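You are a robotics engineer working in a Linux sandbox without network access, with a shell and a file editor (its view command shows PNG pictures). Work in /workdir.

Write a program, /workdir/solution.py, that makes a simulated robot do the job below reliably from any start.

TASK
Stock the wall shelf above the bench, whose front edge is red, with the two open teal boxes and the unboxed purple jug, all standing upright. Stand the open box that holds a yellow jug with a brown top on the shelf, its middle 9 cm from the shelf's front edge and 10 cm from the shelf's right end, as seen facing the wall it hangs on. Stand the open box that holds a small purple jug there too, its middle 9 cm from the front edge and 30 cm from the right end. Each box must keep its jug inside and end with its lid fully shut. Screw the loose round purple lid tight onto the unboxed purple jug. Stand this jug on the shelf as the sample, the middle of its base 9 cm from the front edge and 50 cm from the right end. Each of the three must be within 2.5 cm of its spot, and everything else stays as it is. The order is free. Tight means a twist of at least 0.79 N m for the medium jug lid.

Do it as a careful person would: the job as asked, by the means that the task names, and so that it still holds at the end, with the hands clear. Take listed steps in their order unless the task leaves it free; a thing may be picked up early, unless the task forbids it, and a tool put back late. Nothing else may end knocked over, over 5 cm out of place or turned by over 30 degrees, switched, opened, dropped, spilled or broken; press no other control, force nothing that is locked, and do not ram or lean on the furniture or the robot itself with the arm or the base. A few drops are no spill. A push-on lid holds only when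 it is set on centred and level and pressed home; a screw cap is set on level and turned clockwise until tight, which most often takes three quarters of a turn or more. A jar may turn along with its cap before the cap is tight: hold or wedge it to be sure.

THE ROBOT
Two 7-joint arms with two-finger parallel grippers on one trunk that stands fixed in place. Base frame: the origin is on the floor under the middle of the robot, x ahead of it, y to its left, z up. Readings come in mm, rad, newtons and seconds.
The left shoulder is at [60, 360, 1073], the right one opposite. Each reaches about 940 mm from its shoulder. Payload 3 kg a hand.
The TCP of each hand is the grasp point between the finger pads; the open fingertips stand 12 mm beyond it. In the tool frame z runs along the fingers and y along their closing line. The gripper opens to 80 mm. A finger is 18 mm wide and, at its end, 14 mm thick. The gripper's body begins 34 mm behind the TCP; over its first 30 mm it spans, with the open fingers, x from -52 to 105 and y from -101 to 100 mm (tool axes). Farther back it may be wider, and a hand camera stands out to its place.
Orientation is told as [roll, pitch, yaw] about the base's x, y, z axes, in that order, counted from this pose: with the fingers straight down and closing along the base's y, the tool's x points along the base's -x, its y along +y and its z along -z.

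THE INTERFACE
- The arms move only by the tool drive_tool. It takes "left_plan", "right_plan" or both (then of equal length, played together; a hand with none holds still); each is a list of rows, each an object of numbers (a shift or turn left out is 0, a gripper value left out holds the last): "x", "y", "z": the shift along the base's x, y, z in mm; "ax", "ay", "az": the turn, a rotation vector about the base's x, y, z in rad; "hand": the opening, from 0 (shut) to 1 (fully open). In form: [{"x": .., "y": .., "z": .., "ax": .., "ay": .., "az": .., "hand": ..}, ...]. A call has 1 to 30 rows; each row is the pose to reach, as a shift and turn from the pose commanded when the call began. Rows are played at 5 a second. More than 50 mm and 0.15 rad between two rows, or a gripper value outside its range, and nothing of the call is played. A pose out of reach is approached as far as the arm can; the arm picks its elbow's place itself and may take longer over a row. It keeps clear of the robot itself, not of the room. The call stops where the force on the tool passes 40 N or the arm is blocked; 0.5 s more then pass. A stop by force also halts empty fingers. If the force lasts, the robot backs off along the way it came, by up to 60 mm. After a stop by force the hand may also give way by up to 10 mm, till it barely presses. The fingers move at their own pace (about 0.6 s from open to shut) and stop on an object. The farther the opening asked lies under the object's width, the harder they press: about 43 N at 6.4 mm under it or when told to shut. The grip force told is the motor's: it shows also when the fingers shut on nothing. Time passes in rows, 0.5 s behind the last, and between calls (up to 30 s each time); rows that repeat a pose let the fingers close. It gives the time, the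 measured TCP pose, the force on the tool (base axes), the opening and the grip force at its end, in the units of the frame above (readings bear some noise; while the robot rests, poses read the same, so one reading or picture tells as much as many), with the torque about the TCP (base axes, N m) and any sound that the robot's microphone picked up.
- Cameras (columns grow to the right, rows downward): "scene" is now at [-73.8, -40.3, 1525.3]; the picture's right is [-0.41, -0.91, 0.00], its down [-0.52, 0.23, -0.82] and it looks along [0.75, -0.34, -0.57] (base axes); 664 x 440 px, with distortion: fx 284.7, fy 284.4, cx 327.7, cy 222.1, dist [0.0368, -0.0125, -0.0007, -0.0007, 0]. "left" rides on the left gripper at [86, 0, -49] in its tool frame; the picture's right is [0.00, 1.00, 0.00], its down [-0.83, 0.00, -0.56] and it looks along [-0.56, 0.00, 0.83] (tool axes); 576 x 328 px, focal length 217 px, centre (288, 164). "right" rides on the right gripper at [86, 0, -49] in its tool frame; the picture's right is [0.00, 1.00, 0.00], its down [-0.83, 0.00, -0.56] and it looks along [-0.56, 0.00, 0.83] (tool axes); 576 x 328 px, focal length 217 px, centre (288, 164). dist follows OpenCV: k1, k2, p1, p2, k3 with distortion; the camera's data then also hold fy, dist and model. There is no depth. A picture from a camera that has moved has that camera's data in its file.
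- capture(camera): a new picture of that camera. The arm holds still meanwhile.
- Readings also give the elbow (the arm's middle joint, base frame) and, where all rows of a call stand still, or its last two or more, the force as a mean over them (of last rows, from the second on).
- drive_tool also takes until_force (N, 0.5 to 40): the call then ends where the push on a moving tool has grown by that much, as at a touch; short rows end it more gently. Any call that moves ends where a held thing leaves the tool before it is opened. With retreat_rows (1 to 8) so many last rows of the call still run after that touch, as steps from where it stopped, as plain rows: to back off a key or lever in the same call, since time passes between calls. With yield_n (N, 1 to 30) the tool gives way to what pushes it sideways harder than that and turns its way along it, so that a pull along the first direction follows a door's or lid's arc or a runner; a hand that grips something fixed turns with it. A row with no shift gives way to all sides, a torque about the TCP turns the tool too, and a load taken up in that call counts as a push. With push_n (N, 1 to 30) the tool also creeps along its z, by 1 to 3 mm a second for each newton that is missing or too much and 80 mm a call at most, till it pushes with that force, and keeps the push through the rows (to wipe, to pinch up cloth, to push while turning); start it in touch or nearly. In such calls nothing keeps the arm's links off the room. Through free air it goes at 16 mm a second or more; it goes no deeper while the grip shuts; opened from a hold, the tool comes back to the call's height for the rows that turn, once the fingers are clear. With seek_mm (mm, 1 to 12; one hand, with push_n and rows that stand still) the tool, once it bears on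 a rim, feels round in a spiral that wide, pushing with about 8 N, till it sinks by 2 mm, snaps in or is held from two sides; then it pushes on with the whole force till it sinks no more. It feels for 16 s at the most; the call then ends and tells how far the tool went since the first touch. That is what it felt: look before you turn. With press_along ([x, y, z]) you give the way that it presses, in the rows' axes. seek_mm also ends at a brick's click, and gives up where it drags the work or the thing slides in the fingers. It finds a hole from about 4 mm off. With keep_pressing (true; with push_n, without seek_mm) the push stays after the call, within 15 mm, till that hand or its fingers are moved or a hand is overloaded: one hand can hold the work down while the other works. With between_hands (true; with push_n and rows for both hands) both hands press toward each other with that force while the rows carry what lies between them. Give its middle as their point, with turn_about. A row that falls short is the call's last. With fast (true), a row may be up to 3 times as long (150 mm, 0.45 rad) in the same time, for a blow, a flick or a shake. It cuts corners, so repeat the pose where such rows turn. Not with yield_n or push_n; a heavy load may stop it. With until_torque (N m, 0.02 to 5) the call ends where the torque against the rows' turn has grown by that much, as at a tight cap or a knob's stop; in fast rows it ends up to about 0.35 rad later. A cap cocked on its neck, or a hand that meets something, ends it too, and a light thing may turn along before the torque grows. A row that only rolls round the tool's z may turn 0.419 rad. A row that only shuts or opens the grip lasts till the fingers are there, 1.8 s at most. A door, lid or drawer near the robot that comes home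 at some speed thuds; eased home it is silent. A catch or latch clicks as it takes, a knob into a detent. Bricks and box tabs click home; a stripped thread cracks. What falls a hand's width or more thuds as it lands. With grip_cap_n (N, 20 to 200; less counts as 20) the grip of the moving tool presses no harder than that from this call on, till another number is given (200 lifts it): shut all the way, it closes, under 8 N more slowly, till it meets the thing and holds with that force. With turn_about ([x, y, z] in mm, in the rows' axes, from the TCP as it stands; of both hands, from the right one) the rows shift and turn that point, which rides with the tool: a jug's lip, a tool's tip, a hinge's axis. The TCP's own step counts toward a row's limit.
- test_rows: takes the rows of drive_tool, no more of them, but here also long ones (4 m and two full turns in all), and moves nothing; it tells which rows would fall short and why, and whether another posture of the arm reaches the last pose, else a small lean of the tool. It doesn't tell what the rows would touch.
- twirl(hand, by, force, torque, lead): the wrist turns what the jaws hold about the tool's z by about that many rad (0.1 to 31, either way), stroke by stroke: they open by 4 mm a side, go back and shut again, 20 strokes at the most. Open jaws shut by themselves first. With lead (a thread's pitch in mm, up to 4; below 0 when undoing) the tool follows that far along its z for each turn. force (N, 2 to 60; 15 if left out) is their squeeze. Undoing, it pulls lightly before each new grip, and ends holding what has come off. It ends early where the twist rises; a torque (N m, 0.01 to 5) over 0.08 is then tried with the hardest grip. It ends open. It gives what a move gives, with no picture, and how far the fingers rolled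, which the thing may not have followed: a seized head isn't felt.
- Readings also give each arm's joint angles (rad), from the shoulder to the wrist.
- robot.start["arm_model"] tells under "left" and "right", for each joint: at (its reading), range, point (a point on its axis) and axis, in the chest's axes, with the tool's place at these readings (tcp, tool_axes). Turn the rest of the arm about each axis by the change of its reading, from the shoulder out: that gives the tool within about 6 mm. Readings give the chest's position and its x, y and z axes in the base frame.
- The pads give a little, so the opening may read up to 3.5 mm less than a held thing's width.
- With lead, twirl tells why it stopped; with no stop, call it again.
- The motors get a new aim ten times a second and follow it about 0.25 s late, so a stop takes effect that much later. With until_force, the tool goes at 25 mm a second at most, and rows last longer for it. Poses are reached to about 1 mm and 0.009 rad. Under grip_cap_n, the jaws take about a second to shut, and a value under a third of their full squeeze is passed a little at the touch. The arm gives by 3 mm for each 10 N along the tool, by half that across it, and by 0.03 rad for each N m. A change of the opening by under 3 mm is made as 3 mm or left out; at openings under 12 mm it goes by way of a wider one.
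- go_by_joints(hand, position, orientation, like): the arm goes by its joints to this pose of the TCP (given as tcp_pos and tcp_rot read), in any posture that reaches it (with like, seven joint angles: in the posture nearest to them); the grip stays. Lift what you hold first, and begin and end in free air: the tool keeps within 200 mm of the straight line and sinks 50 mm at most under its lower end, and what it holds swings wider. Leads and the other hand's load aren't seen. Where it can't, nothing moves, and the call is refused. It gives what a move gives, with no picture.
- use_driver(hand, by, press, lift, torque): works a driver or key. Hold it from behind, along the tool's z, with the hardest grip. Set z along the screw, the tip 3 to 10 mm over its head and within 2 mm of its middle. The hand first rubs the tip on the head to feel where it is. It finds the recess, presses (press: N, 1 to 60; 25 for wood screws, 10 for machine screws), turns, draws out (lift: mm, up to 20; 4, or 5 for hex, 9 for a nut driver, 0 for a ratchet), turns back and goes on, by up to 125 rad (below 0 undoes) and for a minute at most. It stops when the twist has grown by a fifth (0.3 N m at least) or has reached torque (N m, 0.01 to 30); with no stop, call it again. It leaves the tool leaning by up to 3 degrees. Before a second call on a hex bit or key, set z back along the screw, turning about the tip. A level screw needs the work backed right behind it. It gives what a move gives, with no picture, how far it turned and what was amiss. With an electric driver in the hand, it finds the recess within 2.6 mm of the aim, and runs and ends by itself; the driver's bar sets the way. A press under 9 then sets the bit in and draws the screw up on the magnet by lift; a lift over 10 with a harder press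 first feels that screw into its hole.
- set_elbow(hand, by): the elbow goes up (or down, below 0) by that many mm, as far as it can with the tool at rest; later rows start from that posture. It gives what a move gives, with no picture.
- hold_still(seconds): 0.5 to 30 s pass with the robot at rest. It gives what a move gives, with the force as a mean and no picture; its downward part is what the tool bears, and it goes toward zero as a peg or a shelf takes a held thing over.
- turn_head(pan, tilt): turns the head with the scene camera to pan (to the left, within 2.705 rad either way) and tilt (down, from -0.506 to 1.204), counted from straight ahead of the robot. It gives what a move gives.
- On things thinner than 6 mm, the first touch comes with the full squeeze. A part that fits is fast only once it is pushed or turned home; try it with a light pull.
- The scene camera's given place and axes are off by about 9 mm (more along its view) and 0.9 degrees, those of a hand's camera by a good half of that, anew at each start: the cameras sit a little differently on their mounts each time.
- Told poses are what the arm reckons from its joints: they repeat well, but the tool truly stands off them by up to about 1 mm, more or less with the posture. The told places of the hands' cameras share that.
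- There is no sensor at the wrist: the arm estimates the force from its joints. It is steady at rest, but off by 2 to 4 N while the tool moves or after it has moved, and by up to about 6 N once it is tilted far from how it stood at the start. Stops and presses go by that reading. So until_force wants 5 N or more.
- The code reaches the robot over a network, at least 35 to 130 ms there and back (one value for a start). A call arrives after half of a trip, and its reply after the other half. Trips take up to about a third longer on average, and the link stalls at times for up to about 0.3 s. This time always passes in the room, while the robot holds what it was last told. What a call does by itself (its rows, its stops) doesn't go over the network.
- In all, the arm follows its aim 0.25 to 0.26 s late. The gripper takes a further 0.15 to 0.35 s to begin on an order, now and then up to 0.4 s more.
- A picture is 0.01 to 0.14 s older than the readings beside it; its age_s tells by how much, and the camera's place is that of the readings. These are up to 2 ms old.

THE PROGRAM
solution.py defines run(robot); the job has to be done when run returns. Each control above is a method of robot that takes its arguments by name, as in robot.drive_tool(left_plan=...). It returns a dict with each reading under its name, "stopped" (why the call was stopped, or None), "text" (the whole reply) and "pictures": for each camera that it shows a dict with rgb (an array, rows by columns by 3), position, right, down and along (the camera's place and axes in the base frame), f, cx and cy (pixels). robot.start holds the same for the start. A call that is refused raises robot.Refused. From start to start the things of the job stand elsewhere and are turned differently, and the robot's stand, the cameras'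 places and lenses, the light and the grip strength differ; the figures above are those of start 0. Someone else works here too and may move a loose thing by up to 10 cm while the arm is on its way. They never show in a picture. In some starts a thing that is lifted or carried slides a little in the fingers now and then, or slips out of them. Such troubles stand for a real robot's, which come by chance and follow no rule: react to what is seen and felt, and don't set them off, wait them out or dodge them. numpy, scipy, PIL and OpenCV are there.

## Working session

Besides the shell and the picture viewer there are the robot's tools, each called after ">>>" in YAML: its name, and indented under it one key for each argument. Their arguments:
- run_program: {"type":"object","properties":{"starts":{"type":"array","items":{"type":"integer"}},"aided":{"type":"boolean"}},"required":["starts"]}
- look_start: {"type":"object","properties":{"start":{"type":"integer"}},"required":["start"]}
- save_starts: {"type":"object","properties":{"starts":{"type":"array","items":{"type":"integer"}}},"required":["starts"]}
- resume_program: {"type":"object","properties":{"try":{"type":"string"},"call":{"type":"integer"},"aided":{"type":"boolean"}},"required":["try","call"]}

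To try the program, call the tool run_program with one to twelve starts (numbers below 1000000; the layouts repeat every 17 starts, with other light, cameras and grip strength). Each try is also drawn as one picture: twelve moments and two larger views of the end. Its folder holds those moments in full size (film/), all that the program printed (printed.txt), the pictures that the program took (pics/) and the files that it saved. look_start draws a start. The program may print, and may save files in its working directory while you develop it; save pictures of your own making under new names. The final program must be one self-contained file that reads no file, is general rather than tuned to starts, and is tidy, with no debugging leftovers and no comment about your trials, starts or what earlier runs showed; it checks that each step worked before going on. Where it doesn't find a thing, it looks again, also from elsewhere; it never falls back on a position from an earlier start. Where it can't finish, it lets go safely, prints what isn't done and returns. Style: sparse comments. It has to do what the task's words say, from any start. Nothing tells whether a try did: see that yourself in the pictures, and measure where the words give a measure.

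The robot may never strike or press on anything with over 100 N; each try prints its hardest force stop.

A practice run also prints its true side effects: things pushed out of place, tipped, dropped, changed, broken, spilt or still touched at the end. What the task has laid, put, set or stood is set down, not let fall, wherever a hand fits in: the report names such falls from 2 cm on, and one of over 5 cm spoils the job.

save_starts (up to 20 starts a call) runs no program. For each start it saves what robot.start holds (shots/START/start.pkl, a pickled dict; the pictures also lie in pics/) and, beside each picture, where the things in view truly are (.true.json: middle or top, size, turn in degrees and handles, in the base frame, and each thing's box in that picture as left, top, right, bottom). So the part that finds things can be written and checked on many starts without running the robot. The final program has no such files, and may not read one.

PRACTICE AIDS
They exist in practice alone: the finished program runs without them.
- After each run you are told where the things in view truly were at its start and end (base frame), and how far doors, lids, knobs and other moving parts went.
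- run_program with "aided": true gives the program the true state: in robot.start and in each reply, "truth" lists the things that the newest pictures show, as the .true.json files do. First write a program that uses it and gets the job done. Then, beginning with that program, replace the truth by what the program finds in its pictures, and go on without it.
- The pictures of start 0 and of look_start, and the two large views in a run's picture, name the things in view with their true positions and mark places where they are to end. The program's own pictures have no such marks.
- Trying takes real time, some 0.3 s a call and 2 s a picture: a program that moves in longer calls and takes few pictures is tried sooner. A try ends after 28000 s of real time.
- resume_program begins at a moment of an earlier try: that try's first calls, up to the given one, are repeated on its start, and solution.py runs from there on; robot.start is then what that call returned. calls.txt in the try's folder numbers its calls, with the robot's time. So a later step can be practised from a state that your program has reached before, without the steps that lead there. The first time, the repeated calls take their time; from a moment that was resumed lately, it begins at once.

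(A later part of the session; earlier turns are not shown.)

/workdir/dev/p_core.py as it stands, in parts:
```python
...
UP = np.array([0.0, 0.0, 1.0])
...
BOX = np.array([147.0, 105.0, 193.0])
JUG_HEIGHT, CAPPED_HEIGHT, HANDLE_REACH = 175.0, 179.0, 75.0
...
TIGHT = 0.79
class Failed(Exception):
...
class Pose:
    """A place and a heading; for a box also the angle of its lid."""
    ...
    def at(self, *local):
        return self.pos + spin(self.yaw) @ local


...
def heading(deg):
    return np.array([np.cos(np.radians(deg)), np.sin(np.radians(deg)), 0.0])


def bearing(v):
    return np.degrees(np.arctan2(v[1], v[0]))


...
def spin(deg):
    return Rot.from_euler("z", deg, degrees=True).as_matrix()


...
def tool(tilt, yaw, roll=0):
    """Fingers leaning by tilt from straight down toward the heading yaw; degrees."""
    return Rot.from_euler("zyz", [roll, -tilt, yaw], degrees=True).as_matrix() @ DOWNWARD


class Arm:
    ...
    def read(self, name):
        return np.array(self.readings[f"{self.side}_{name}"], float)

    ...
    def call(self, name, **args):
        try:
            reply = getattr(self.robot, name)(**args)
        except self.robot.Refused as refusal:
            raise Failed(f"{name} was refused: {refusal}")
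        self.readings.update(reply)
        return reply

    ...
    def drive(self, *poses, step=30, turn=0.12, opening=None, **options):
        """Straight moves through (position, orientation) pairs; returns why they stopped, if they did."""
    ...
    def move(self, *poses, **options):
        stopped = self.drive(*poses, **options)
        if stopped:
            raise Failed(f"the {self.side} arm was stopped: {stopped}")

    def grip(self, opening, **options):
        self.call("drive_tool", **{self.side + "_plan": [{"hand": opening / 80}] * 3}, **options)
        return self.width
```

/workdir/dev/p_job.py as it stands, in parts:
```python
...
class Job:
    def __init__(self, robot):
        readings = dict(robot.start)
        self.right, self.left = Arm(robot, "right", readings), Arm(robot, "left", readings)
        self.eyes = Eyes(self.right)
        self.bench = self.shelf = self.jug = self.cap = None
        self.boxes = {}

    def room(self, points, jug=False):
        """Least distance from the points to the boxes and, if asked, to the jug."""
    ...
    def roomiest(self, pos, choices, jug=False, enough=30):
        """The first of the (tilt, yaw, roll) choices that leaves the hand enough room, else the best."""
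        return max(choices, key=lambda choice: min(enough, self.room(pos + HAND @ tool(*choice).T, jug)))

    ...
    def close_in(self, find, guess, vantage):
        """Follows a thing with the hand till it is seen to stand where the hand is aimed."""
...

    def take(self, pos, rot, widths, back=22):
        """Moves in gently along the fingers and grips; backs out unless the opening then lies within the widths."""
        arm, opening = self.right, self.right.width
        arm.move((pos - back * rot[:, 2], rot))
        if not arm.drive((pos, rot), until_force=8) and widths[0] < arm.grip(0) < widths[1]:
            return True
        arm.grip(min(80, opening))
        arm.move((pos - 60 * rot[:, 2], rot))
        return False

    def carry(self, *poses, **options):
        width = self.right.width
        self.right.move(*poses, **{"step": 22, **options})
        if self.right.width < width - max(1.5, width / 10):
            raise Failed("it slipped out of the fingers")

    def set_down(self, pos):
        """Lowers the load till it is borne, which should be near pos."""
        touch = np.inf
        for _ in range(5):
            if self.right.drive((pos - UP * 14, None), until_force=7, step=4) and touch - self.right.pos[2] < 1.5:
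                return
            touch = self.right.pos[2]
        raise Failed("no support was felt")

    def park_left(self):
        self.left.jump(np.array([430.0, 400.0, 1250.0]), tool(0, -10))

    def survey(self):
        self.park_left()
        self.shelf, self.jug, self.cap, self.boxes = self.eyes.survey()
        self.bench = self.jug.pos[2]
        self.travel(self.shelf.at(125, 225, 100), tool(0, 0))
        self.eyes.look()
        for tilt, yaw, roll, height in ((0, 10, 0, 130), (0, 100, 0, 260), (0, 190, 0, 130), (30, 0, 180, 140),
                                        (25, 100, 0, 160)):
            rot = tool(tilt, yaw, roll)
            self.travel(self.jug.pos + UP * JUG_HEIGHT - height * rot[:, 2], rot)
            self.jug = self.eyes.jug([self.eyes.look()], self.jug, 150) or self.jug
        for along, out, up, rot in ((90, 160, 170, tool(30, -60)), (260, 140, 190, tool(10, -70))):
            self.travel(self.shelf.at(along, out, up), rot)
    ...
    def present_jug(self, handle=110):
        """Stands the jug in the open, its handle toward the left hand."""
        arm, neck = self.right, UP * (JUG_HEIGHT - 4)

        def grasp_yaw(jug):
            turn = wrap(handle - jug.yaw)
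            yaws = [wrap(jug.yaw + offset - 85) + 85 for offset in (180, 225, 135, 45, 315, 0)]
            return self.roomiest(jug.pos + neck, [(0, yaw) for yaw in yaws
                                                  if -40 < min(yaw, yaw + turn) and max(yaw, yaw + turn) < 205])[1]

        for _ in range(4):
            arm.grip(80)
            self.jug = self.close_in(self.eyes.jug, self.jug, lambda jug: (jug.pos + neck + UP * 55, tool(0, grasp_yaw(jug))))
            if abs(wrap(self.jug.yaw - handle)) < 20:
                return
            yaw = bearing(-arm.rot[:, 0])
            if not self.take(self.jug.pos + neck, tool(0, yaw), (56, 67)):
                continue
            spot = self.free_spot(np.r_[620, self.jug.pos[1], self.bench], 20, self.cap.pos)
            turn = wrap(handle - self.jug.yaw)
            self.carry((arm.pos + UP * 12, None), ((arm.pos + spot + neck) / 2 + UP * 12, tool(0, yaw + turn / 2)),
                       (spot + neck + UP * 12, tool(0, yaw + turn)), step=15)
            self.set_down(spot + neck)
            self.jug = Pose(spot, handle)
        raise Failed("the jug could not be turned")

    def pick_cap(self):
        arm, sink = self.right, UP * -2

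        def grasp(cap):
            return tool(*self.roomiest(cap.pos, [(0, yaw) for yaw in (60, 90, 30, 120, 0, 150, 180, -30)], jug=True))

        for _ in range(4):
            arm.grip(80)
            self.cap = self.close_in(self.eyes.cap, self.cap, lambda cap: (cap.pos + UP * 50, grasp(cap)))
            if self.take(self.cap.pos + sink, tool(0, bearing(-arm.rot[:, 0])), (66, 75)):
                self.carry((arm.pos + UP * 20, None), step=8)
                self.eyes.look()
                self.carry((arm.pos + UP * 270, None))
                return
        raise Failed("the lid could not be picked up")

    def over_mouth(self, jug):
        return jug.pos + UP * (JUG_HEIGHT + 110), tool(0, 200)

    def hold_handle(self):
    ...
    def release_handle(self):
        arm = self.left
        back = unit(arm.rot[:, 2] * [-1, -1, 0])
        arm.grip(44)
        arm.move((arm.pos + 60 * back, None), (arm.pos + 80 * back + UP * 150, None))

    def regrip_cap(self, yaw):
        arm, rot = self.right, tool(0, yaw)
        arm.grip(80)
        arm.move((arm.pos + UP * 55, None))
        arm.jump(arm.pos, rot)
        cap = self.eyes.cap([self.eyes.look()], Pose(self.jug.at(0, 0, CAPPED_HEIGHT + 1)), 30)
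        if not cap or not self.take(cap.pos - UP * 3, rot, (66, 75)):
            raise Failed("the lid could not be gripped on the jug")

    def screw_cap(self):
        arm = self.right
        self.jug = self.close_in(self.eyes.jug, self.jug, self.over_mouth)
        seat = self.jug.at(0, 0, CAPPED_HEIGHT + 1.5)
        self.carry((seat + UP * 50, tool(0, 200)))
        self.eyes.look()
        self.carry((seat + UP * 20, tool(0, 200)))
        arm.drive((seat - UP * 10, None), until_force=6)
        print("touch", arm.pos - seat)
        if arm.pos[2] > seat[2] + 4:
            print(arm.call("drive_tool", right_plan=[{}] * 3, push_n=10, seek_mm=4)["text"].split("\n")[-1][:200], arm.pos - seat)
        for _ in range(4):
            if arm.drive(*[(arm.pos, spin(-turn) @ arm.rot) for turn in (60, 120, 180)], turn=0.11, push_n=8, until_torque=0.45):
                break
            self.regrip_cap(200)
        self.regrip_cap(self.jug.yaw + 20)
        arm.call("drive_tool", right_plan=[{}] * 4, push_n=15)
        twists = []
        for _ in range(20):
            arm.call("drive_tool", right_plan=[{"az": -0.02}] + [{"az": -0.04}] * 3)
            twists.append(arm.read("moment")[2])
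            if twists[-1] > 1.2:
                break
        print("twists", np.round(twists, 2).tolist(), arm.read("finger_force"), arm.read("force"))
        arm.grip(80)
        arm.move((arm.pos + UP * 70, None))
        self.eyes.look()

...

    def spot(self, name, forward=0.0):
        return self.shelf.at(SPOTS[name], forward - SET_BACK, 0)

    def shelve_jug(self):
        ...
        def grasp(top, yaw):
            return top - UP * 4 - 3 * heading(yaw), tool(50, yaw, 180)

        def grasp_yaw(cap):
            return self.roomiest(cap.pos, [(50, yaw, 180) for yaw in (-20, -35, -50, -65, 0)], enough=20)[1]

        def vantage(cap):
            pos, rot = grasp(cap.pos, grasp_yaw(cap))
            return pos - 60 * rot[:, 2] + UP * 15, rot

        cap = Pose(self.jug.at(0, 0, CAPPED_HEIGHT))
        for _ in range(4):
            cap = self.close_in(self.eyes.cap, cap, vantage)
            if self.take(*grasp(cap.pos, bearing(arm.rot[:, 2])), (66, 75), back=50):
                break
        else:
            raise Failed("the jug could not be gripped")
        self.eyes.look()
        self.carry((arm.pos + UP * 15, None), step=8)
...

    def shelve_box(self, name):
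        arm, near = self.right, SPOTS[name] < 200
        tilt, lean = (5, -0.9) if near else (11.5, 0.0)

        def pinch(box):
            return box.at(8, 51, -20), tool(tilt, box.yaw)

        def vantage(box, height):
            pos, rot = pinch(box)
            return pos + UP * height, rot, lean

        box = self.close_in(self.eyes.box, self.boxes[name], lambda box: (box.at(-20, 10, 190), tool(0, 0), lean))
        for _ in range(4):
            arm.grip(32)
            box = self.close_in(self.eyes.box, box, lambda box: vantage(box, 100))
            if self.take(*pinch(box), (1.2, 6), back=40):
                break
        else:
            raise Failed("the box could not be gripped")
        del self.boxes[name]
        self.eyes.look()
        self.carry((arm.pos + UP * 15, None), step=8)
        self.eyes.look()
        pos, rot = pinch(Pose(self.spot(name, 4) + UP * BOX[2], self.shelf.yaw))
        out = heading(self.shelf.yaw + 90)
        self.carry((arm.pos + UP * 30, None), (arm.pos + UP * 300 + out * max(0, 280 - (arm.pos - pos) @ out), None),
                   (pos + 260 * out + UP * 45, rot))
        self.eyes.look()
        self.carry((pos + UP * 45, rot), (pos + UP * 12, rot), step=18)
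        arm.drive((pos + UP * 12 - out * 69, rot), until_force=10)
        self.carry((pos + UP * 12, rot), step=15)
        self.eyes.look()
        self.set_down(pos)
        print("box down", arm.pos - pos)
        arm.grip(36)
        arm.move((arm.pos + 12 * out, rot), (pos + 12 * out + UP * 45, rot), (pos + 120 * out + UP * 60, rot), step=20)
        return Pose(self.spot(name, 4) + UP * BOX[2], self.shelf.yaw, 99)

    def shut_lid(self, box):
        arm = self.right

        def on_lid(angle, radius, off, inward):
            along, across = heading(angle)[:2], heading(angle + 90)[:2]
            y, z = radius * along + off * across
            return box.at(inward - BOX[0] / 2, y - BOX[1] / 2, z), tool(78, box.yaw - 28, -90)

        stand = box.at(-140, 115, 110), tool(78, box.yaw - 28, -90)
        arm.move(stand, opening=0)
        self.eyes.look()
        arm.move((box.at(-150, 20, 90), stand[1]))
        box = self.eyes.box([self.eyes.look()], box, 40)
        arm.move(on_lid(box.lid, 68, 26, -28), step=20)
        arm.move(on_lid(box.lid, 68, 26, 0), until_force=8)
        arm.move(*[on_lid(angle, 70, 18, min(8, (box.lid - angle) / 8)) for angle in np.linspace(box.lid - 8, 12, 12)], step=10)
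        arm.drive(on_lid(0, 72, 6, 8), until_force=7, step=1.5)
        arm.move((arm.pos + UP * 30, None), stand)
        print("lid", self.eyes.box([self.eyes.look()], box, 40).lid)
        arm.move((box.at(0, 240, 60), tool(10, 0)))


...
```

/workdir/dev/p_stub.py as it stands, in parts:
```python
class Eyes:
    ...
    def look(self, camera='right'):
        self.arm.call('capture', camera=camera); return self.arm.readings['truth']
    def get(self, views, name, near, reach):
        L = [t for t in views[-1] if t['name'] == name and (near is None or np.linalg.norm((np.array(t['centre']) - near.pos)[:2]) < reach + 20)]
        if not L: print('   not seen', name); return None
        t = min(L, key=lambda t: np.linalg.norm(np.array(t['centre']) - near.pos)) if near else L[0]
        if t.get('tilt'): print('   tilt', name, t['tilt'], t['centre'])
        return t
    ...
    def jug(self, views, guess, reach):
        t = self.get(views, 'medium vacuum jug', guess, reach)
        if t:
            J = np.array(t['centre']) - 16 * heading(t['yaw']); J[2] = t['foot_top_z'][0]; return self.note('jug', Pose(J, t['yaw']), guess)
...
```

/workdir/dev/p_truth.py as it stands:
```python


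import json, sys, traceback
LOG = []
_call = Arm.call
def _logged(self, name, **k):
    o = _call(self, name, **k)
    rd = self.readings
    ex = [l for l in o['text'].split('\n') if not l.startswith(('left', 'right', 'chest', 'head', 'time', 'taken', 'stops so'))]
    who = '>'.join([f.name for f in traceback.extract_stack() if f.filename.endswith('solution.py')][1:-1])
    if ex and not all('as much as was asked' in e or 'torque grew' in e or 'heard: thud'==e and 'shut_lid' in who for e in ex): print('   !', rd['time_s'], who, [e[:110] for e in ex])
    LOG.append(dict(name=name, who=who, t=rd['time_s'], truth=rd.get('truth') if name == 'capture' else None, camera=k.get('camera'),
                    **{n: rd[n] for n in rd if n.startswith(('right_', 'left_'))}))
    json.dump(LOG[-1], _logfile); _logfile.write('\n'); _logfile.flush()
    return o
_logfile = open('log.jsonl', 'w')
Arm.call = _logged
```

```bash
cd /workdir/dev; python3 - <<'E'
s=open('p_job.py').read()
def sub(a,b,new):
    global s
    i=s.index(a); j=s.index(b,i) if b else len(s)
    s=s[:i]+new+s[j:]
s=s.replace('''        self.boxes = {}

''','''        self.boxes, self.shelved, self.trail = {}, {}, []
        self.cap_on = False

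''',1)
sub('    def take(self','    def park_left','''    def take(self, pos, rot, widths, back=22):
        """Moves in gently along the fingers and grips; the opening must then lie within the widths."""
        arm = self.right
        arm.move((pos - back * rot[:, 2], rot))
        if arm.drive((pos, rot), until_force=8) and arm.drive((pos, rot), until_force=8):
            raise Failed("the fingers met something on their way in")
        if not widths[0] < arm.grip(0) < widths[1]:
            raise Failed(f"the fingers shut to {arm.width} mm")
        self.trail = [(pos, rot)]

    def carry(self, *poses, **options):
        arm, width = self.right, self.right.width
        for pose in poses:
            stopped = arm.drive(pose, **{"step": 22, **options})
            if arm.width < width - max(1.5, width / 10):
                self.trail = []
                raise Failed("it slipped out of the fingers")
            if stopped:
                raise Failed(stopped)
            self.trail.append((arm.pos, arm.rot))

    def touch_down(self, pos):
        """Lowers the load till it is borne, twice at the same height, near pos."""
        touch = np.inf
        for _ in range(5):
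            if self.right.drive((pos - UP * 14, None), until_force=7, step=4) and touch - self.right.pos[2] < 1.5:
                return
            touch = self.right.pos[2]
        raise Failed("no support was felt")

    def release(self, opening):
        self.trail = []
        self.right.grip(opening)

    def leave_shelf(self):
        arm = self.right
        along, out, up = (arm.pos - self.shelf.pos) @ spin(self.shelf.yaw)
        if out < 100 and up > 0:
            up = max(up + 30, 240)
            arm.drive((self.shelf.at(along, out + 15, up), None), (self.shelf.at(min(along, 300), 150, up), None))

    def let_go(self):
        """Takes a load back along its way and sets it down, then clears both hands."""
        arm = self.right
        if self.trail and arm.width > 1:
            start, rot = self.trail[0]
            arm.drive(*self.trail[:0:-1], (start + UP * 25, rot), step=20)
            arm.drive((start - UP * 5, rot), until_force=7)
        self.release(36 if arm.width < 40 else 80)
        arm.drive((arm.pos - 50 * arm.rot[:, 2], None))
        self.leave_shelf()
        if self.left.pos[2] < self.bench + 200:
            self.release_handle()
        self.park_left()

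    def attempt(self, label, step, *args):
        for _ in range(5):
            try:
                step(*args)
                return True
            except Failed as trouble:
                print(f"{label}: {trouble}")
                self.let_go()
        return False

''')
s=s.replace('''            if not self.take(self.jug.pos + neck, tool(0, yaw), (56, 67)):
                continue
''','''            self.take(self.jug.pos + neck, tool(0, yaw), (56, 67))
''')
s=s.replace('''            self.carry((arm.pos + UP * 12, None), ((arm.pos + spot + neck) / 2 + UP * 12, tool(0, yaw + turn / 2)),
                       (spot + neck + UP * 12, tool(0, yaw + turn)), step=15)
            self.set_down(spot + neck)
''','''            self.carry((arm.pos + UP * 15, None), ((arm.pos + spot + neck) / 2 + UP * 15, tool(0, yaw + turn / 2)),
                       (spot + neck + UP * 15, tool(0, yaw + turn)), step=15)
            self.touch_down(spot + neck)
            self.release(80)
''')
sub('    def pick_cap','    def over_mouth','''    def pick_cap(self):
        arm = self.right

        def vantage(cap):
            yaws = (60, 90, 30, 120, 0, 150, 180, -30)
            return cap.pos + UP * 50, tool(*self.roomiest(cap.pos, [(0, yaw) for yaw in yaws], jug=True))

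        self.cap = self.close_in(self.eyes.cap, self.cap, vantage)
        self.take(self.cap.pos - UP * 2.5, tool(0, bearing(-arm.rot[:, 0])), (66, 75))
        self.carry((arm.pos + UP * 270, None))
        self.eyes.look()

''')
s=s.replace('''        if not cap or not self.take(cap.pos - UP * 3, rot, (66, 75)):
            raise Failed("the lid could not be gripped on the jug")
''','''        if not cap:
            self.cap_on = False
            raise Failed("the lid is not on the jug")
        self.take(cap.pos - UP * 3, rot, (66, 75))
        self.trail = []
        return cap.pos[2] - self.jug.pos[2]
''')
sub('    def screw_cap','    def spot(','''    def seat_cap(self):
        arm, rot = self.right, tool(0, 200)
        self.jug = self.close_in(self.eyes.jug, self.jug, self.over_mouth)
        seat = self.jug.at(0, 0, CAPPED_HEIGHT + 1)
        if arm.width < 60:
            raise Failed("the lid slipped out of the fingers")
        self.carry((seat + UP * 50, rot))
        self.eyes.look()
        self.carry((seat + UP * 24, rot))
        arm.drive((seat - UP * 6, rot), until_force=6)
        if arm.pos[2] > seat[2] + 3:
            felt = arm.call("drive_tool", right_plan=[{}] * 3, push_n=10, seek_mm=5)["stopped"] or ""
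            if arm.pos[2] > seat[2] + 3 and "two sides" not in felt:
                raise Failed("the lid does not settle on the neck")
        if arm.width < 60:
            raise Failed("the lid slipped out of the fingers")
        self.trail, self.cap_on = [], True

    def tighten(self):
        arm, twists = self.right, []
        arm.call("drive_tool", right_plan=[{}] * 4, push_n=15)
        while len(twists) < 20 and max(twists, default=0) < 1.5 * TIGHT:
            arm.call("drive_tool", right_plan=[{"az": -0.02}] + [{"az": -0.04}] * 3)
            twists.append(arm.read("moment")[2])
        print("twists", np.round(twists, 2).tolist(), arm.read("finger_force"))
        return twists[-1] >= 1.5 * TIGHT or np.mean(twists[-6:]) > 1.17 * TIGHT

    def screw_cap(self):
        arm = self.right
        for _ in range(8):
            start = arm.rot
            stroke = [(arm.pos, spin(-turn) @ start) for turn in (60, 120, 175)]
            if arm.drive(*stroke, turn=0.11, push_n=8, until_torque=0.45):
                if self.regrip_cap(self.jug.yaw + 20) > CAPPED_HEIGHT + 2.5:
                    arm.drive((arm.pos, spin(60) @ arm.rot), turn=0.11, push_n=5)
                elif self.tighten():
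                    arm.grip(80)
                    arm.move((arm.pos + UP * 70, None))
                    self.eyes.look()
                    return
            self.regrip_cap(200)
        raise Failed("the lid does not come tight")

    def cap_jug(self):
        if not self.cap_on:
            self.present_jug()
            self.pick_cap()
        self.hold_handle()
        if self.cap_on:
            self.regrip_cap(200)
        else:
            self.seat_cap()
        self.screw_cap()
        self.release_handle()
        self.park_left()

''')
s=s.replace('top - UP * 4 - 3 * heading(yaw)','top - UP * 7 - 3 * heading(yaw)')
sub('        cap = Pose(self.jug.at(0, 0, CAPPED_HEIGHT))','    def shelve_box','''        arm.grip(80)
        cap = self.close_in(self.eyes.cap, Pose(self.jug.at(0, 0, CAPPED_HEIGHT)), vantage)
        self.take(*grasp(cap.pos, bearing(arm.rot[:, 2])), (66, 75), back=50)
        self.carry((arm.pos + UP * 15, None), step=8)
        self.eyes.look()
        pos, rot = grasp(self.spot("jug") + UP * CAPPED_HEIGHT, self.shelf.yaw - 35)
        self.carry((arm.pos + UP * 280, None), (pos + spin(self.shelf.yaw) @ [-70, 220, 45], rot))
        self.eyes.look()
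        self.carry((pos + UP * 45, rot), (pos + UP * 22, rot), step=18)
        self.touch_down(pos)
        print("jug down", arm.pos - pos)
        self.release(80)
        arm.move((arm.pos - 60 * rot[:, 2] + UP * 10, rot))
        self.eyes.look()
        arm.move((self.shelf.at(290, 110, 230), rot))

''')
s=s.replace('(5, -0.9) if near else (11.5, 0.0)','(5, -1.1) if near else (11.5, -0.25)')
sub('        for _ in range(4):\n            arm.grip(32)','    def shut_lid','''        arm.grip(32)
        self.boxes[name] = box = self.close_in(self.eyes.box, box, lambda box: vantage(box, 100))
        self.take(*pinch(box), (1.2, 6), back=40)
        self.carry((arm.pos + UP * 15, None), step=8)
        self.eyes.look()
        goal = Pose(self.spot(name, 4) + UP * BOX[2], self.shelf.yaw, 99)
        pos, rot = pinch(goal)
        out = heading(self.shelf.yaw + 90)
        self.carry((arm.pos + UP * 300 + out * max(0, 280 - (arm.pos - pos) @ out), None), (pos + 260 * out + UP * 47, rot))
        self.eyes.look()
        self.carry((pos + UP * 47, rot), (pos + UP * 25, rot), step=18)
        self.touch_down(pos)
        print("box down", arm.pos - pos)
        hover = pos + UP * (arm.pos[2] - pos[2] + 9)
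        self.carry((hover, rot))
        arm.drive((hover - out * 69, rot), until_force=10)
        self.carry((hover, rot), step=15)
        self.eyes.look()
        self.touch_down(pos)
        self.release(36)
        self.shelved[name] = goal
        del self.boxes[name]
        arm.move((arm.pos + 12 * out, rot), (pos + 12 * out + UP * 45, rot), (pos + 120 * out + UP * 60, rot), step=20)

''')
sub('    def shut_lid',None,'''    def shut_lid(self, name):
        arm, box = self.right, self.shelved[name]
        rot, halfway = tool(78, box.yaw - 28, -90), (box.at(-60, 130, 125), tool(45, box.yaw - 20, -45))

        def on_lid(angle, radius, off, inward):
            y, z, _ = radius * heading(angle) + off * heading(angle + 90)
            return box.at(inward - BOX[0] / 2, y - BOX[1] / 2, z), rot

        arm.move(halfway, (box.at(-135, 20, 95), rot), opening=0)
        self.shelved[name] = box = self.eyes.box([self.eyes.look()], box, 40)
        arm.move(on_lid(box.lid, 68, 26, -28), step=20)
        arm.move(on_lid(box.lid, 68, 26, 0), until_force=8)
        arm.move(*[on_lid(angle, 70, 18, min(8, (box.lid - angle) / 8)) for angle in np.linspace(box.lid - 8, 12, 12)], step=10)
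        arm.drive(on_lid(0, 72, 6, 8), until_force=7, step=1.5)
        arm.move((arm.pos + UP * 30, None), (box.at(-120, 50, 90), rot))
        self.shelved[name] = self.eyes.box([self.eyes.look()], box, 40)
        arm.move(halfway, (box.at(0, 240, 60), tool(10, 0)))


def run(robot):
    job = Job(robot)
    job.survey()
    job.right.call("turn_head", pan=1.2, tilt=0.3)
    job.attempt("lid onto the jug", job.cap_jug) and job.attempt("jug to the shelf", job.shelve_jug)
    for name in ("purple", "yellow"):
        job.attempt(f"{name} box", job.shelve_box, name) and job.attempt(f"{name} lid", job.shut_lid, name)
    job.right.call("turn_head", pan=-0.8, tilt=0.4)
    job.eyes.look("scene")
''')
open('p_job.py','w').write(s)
s=open('p_stub.py').read()
s=s.replace("        if not L: print('   not seen', name); return None","        if not L:\n            if near: print('   not seen', name)\n            return None")
open('p_stub.py','w').write(s)
E
cat p_core.py p_truth.py p_stub.py p_job.py > ../solution.py; python3 -c "import ast;ast.parse(open('../solution.py').read())"
```

```text
(no output)
```

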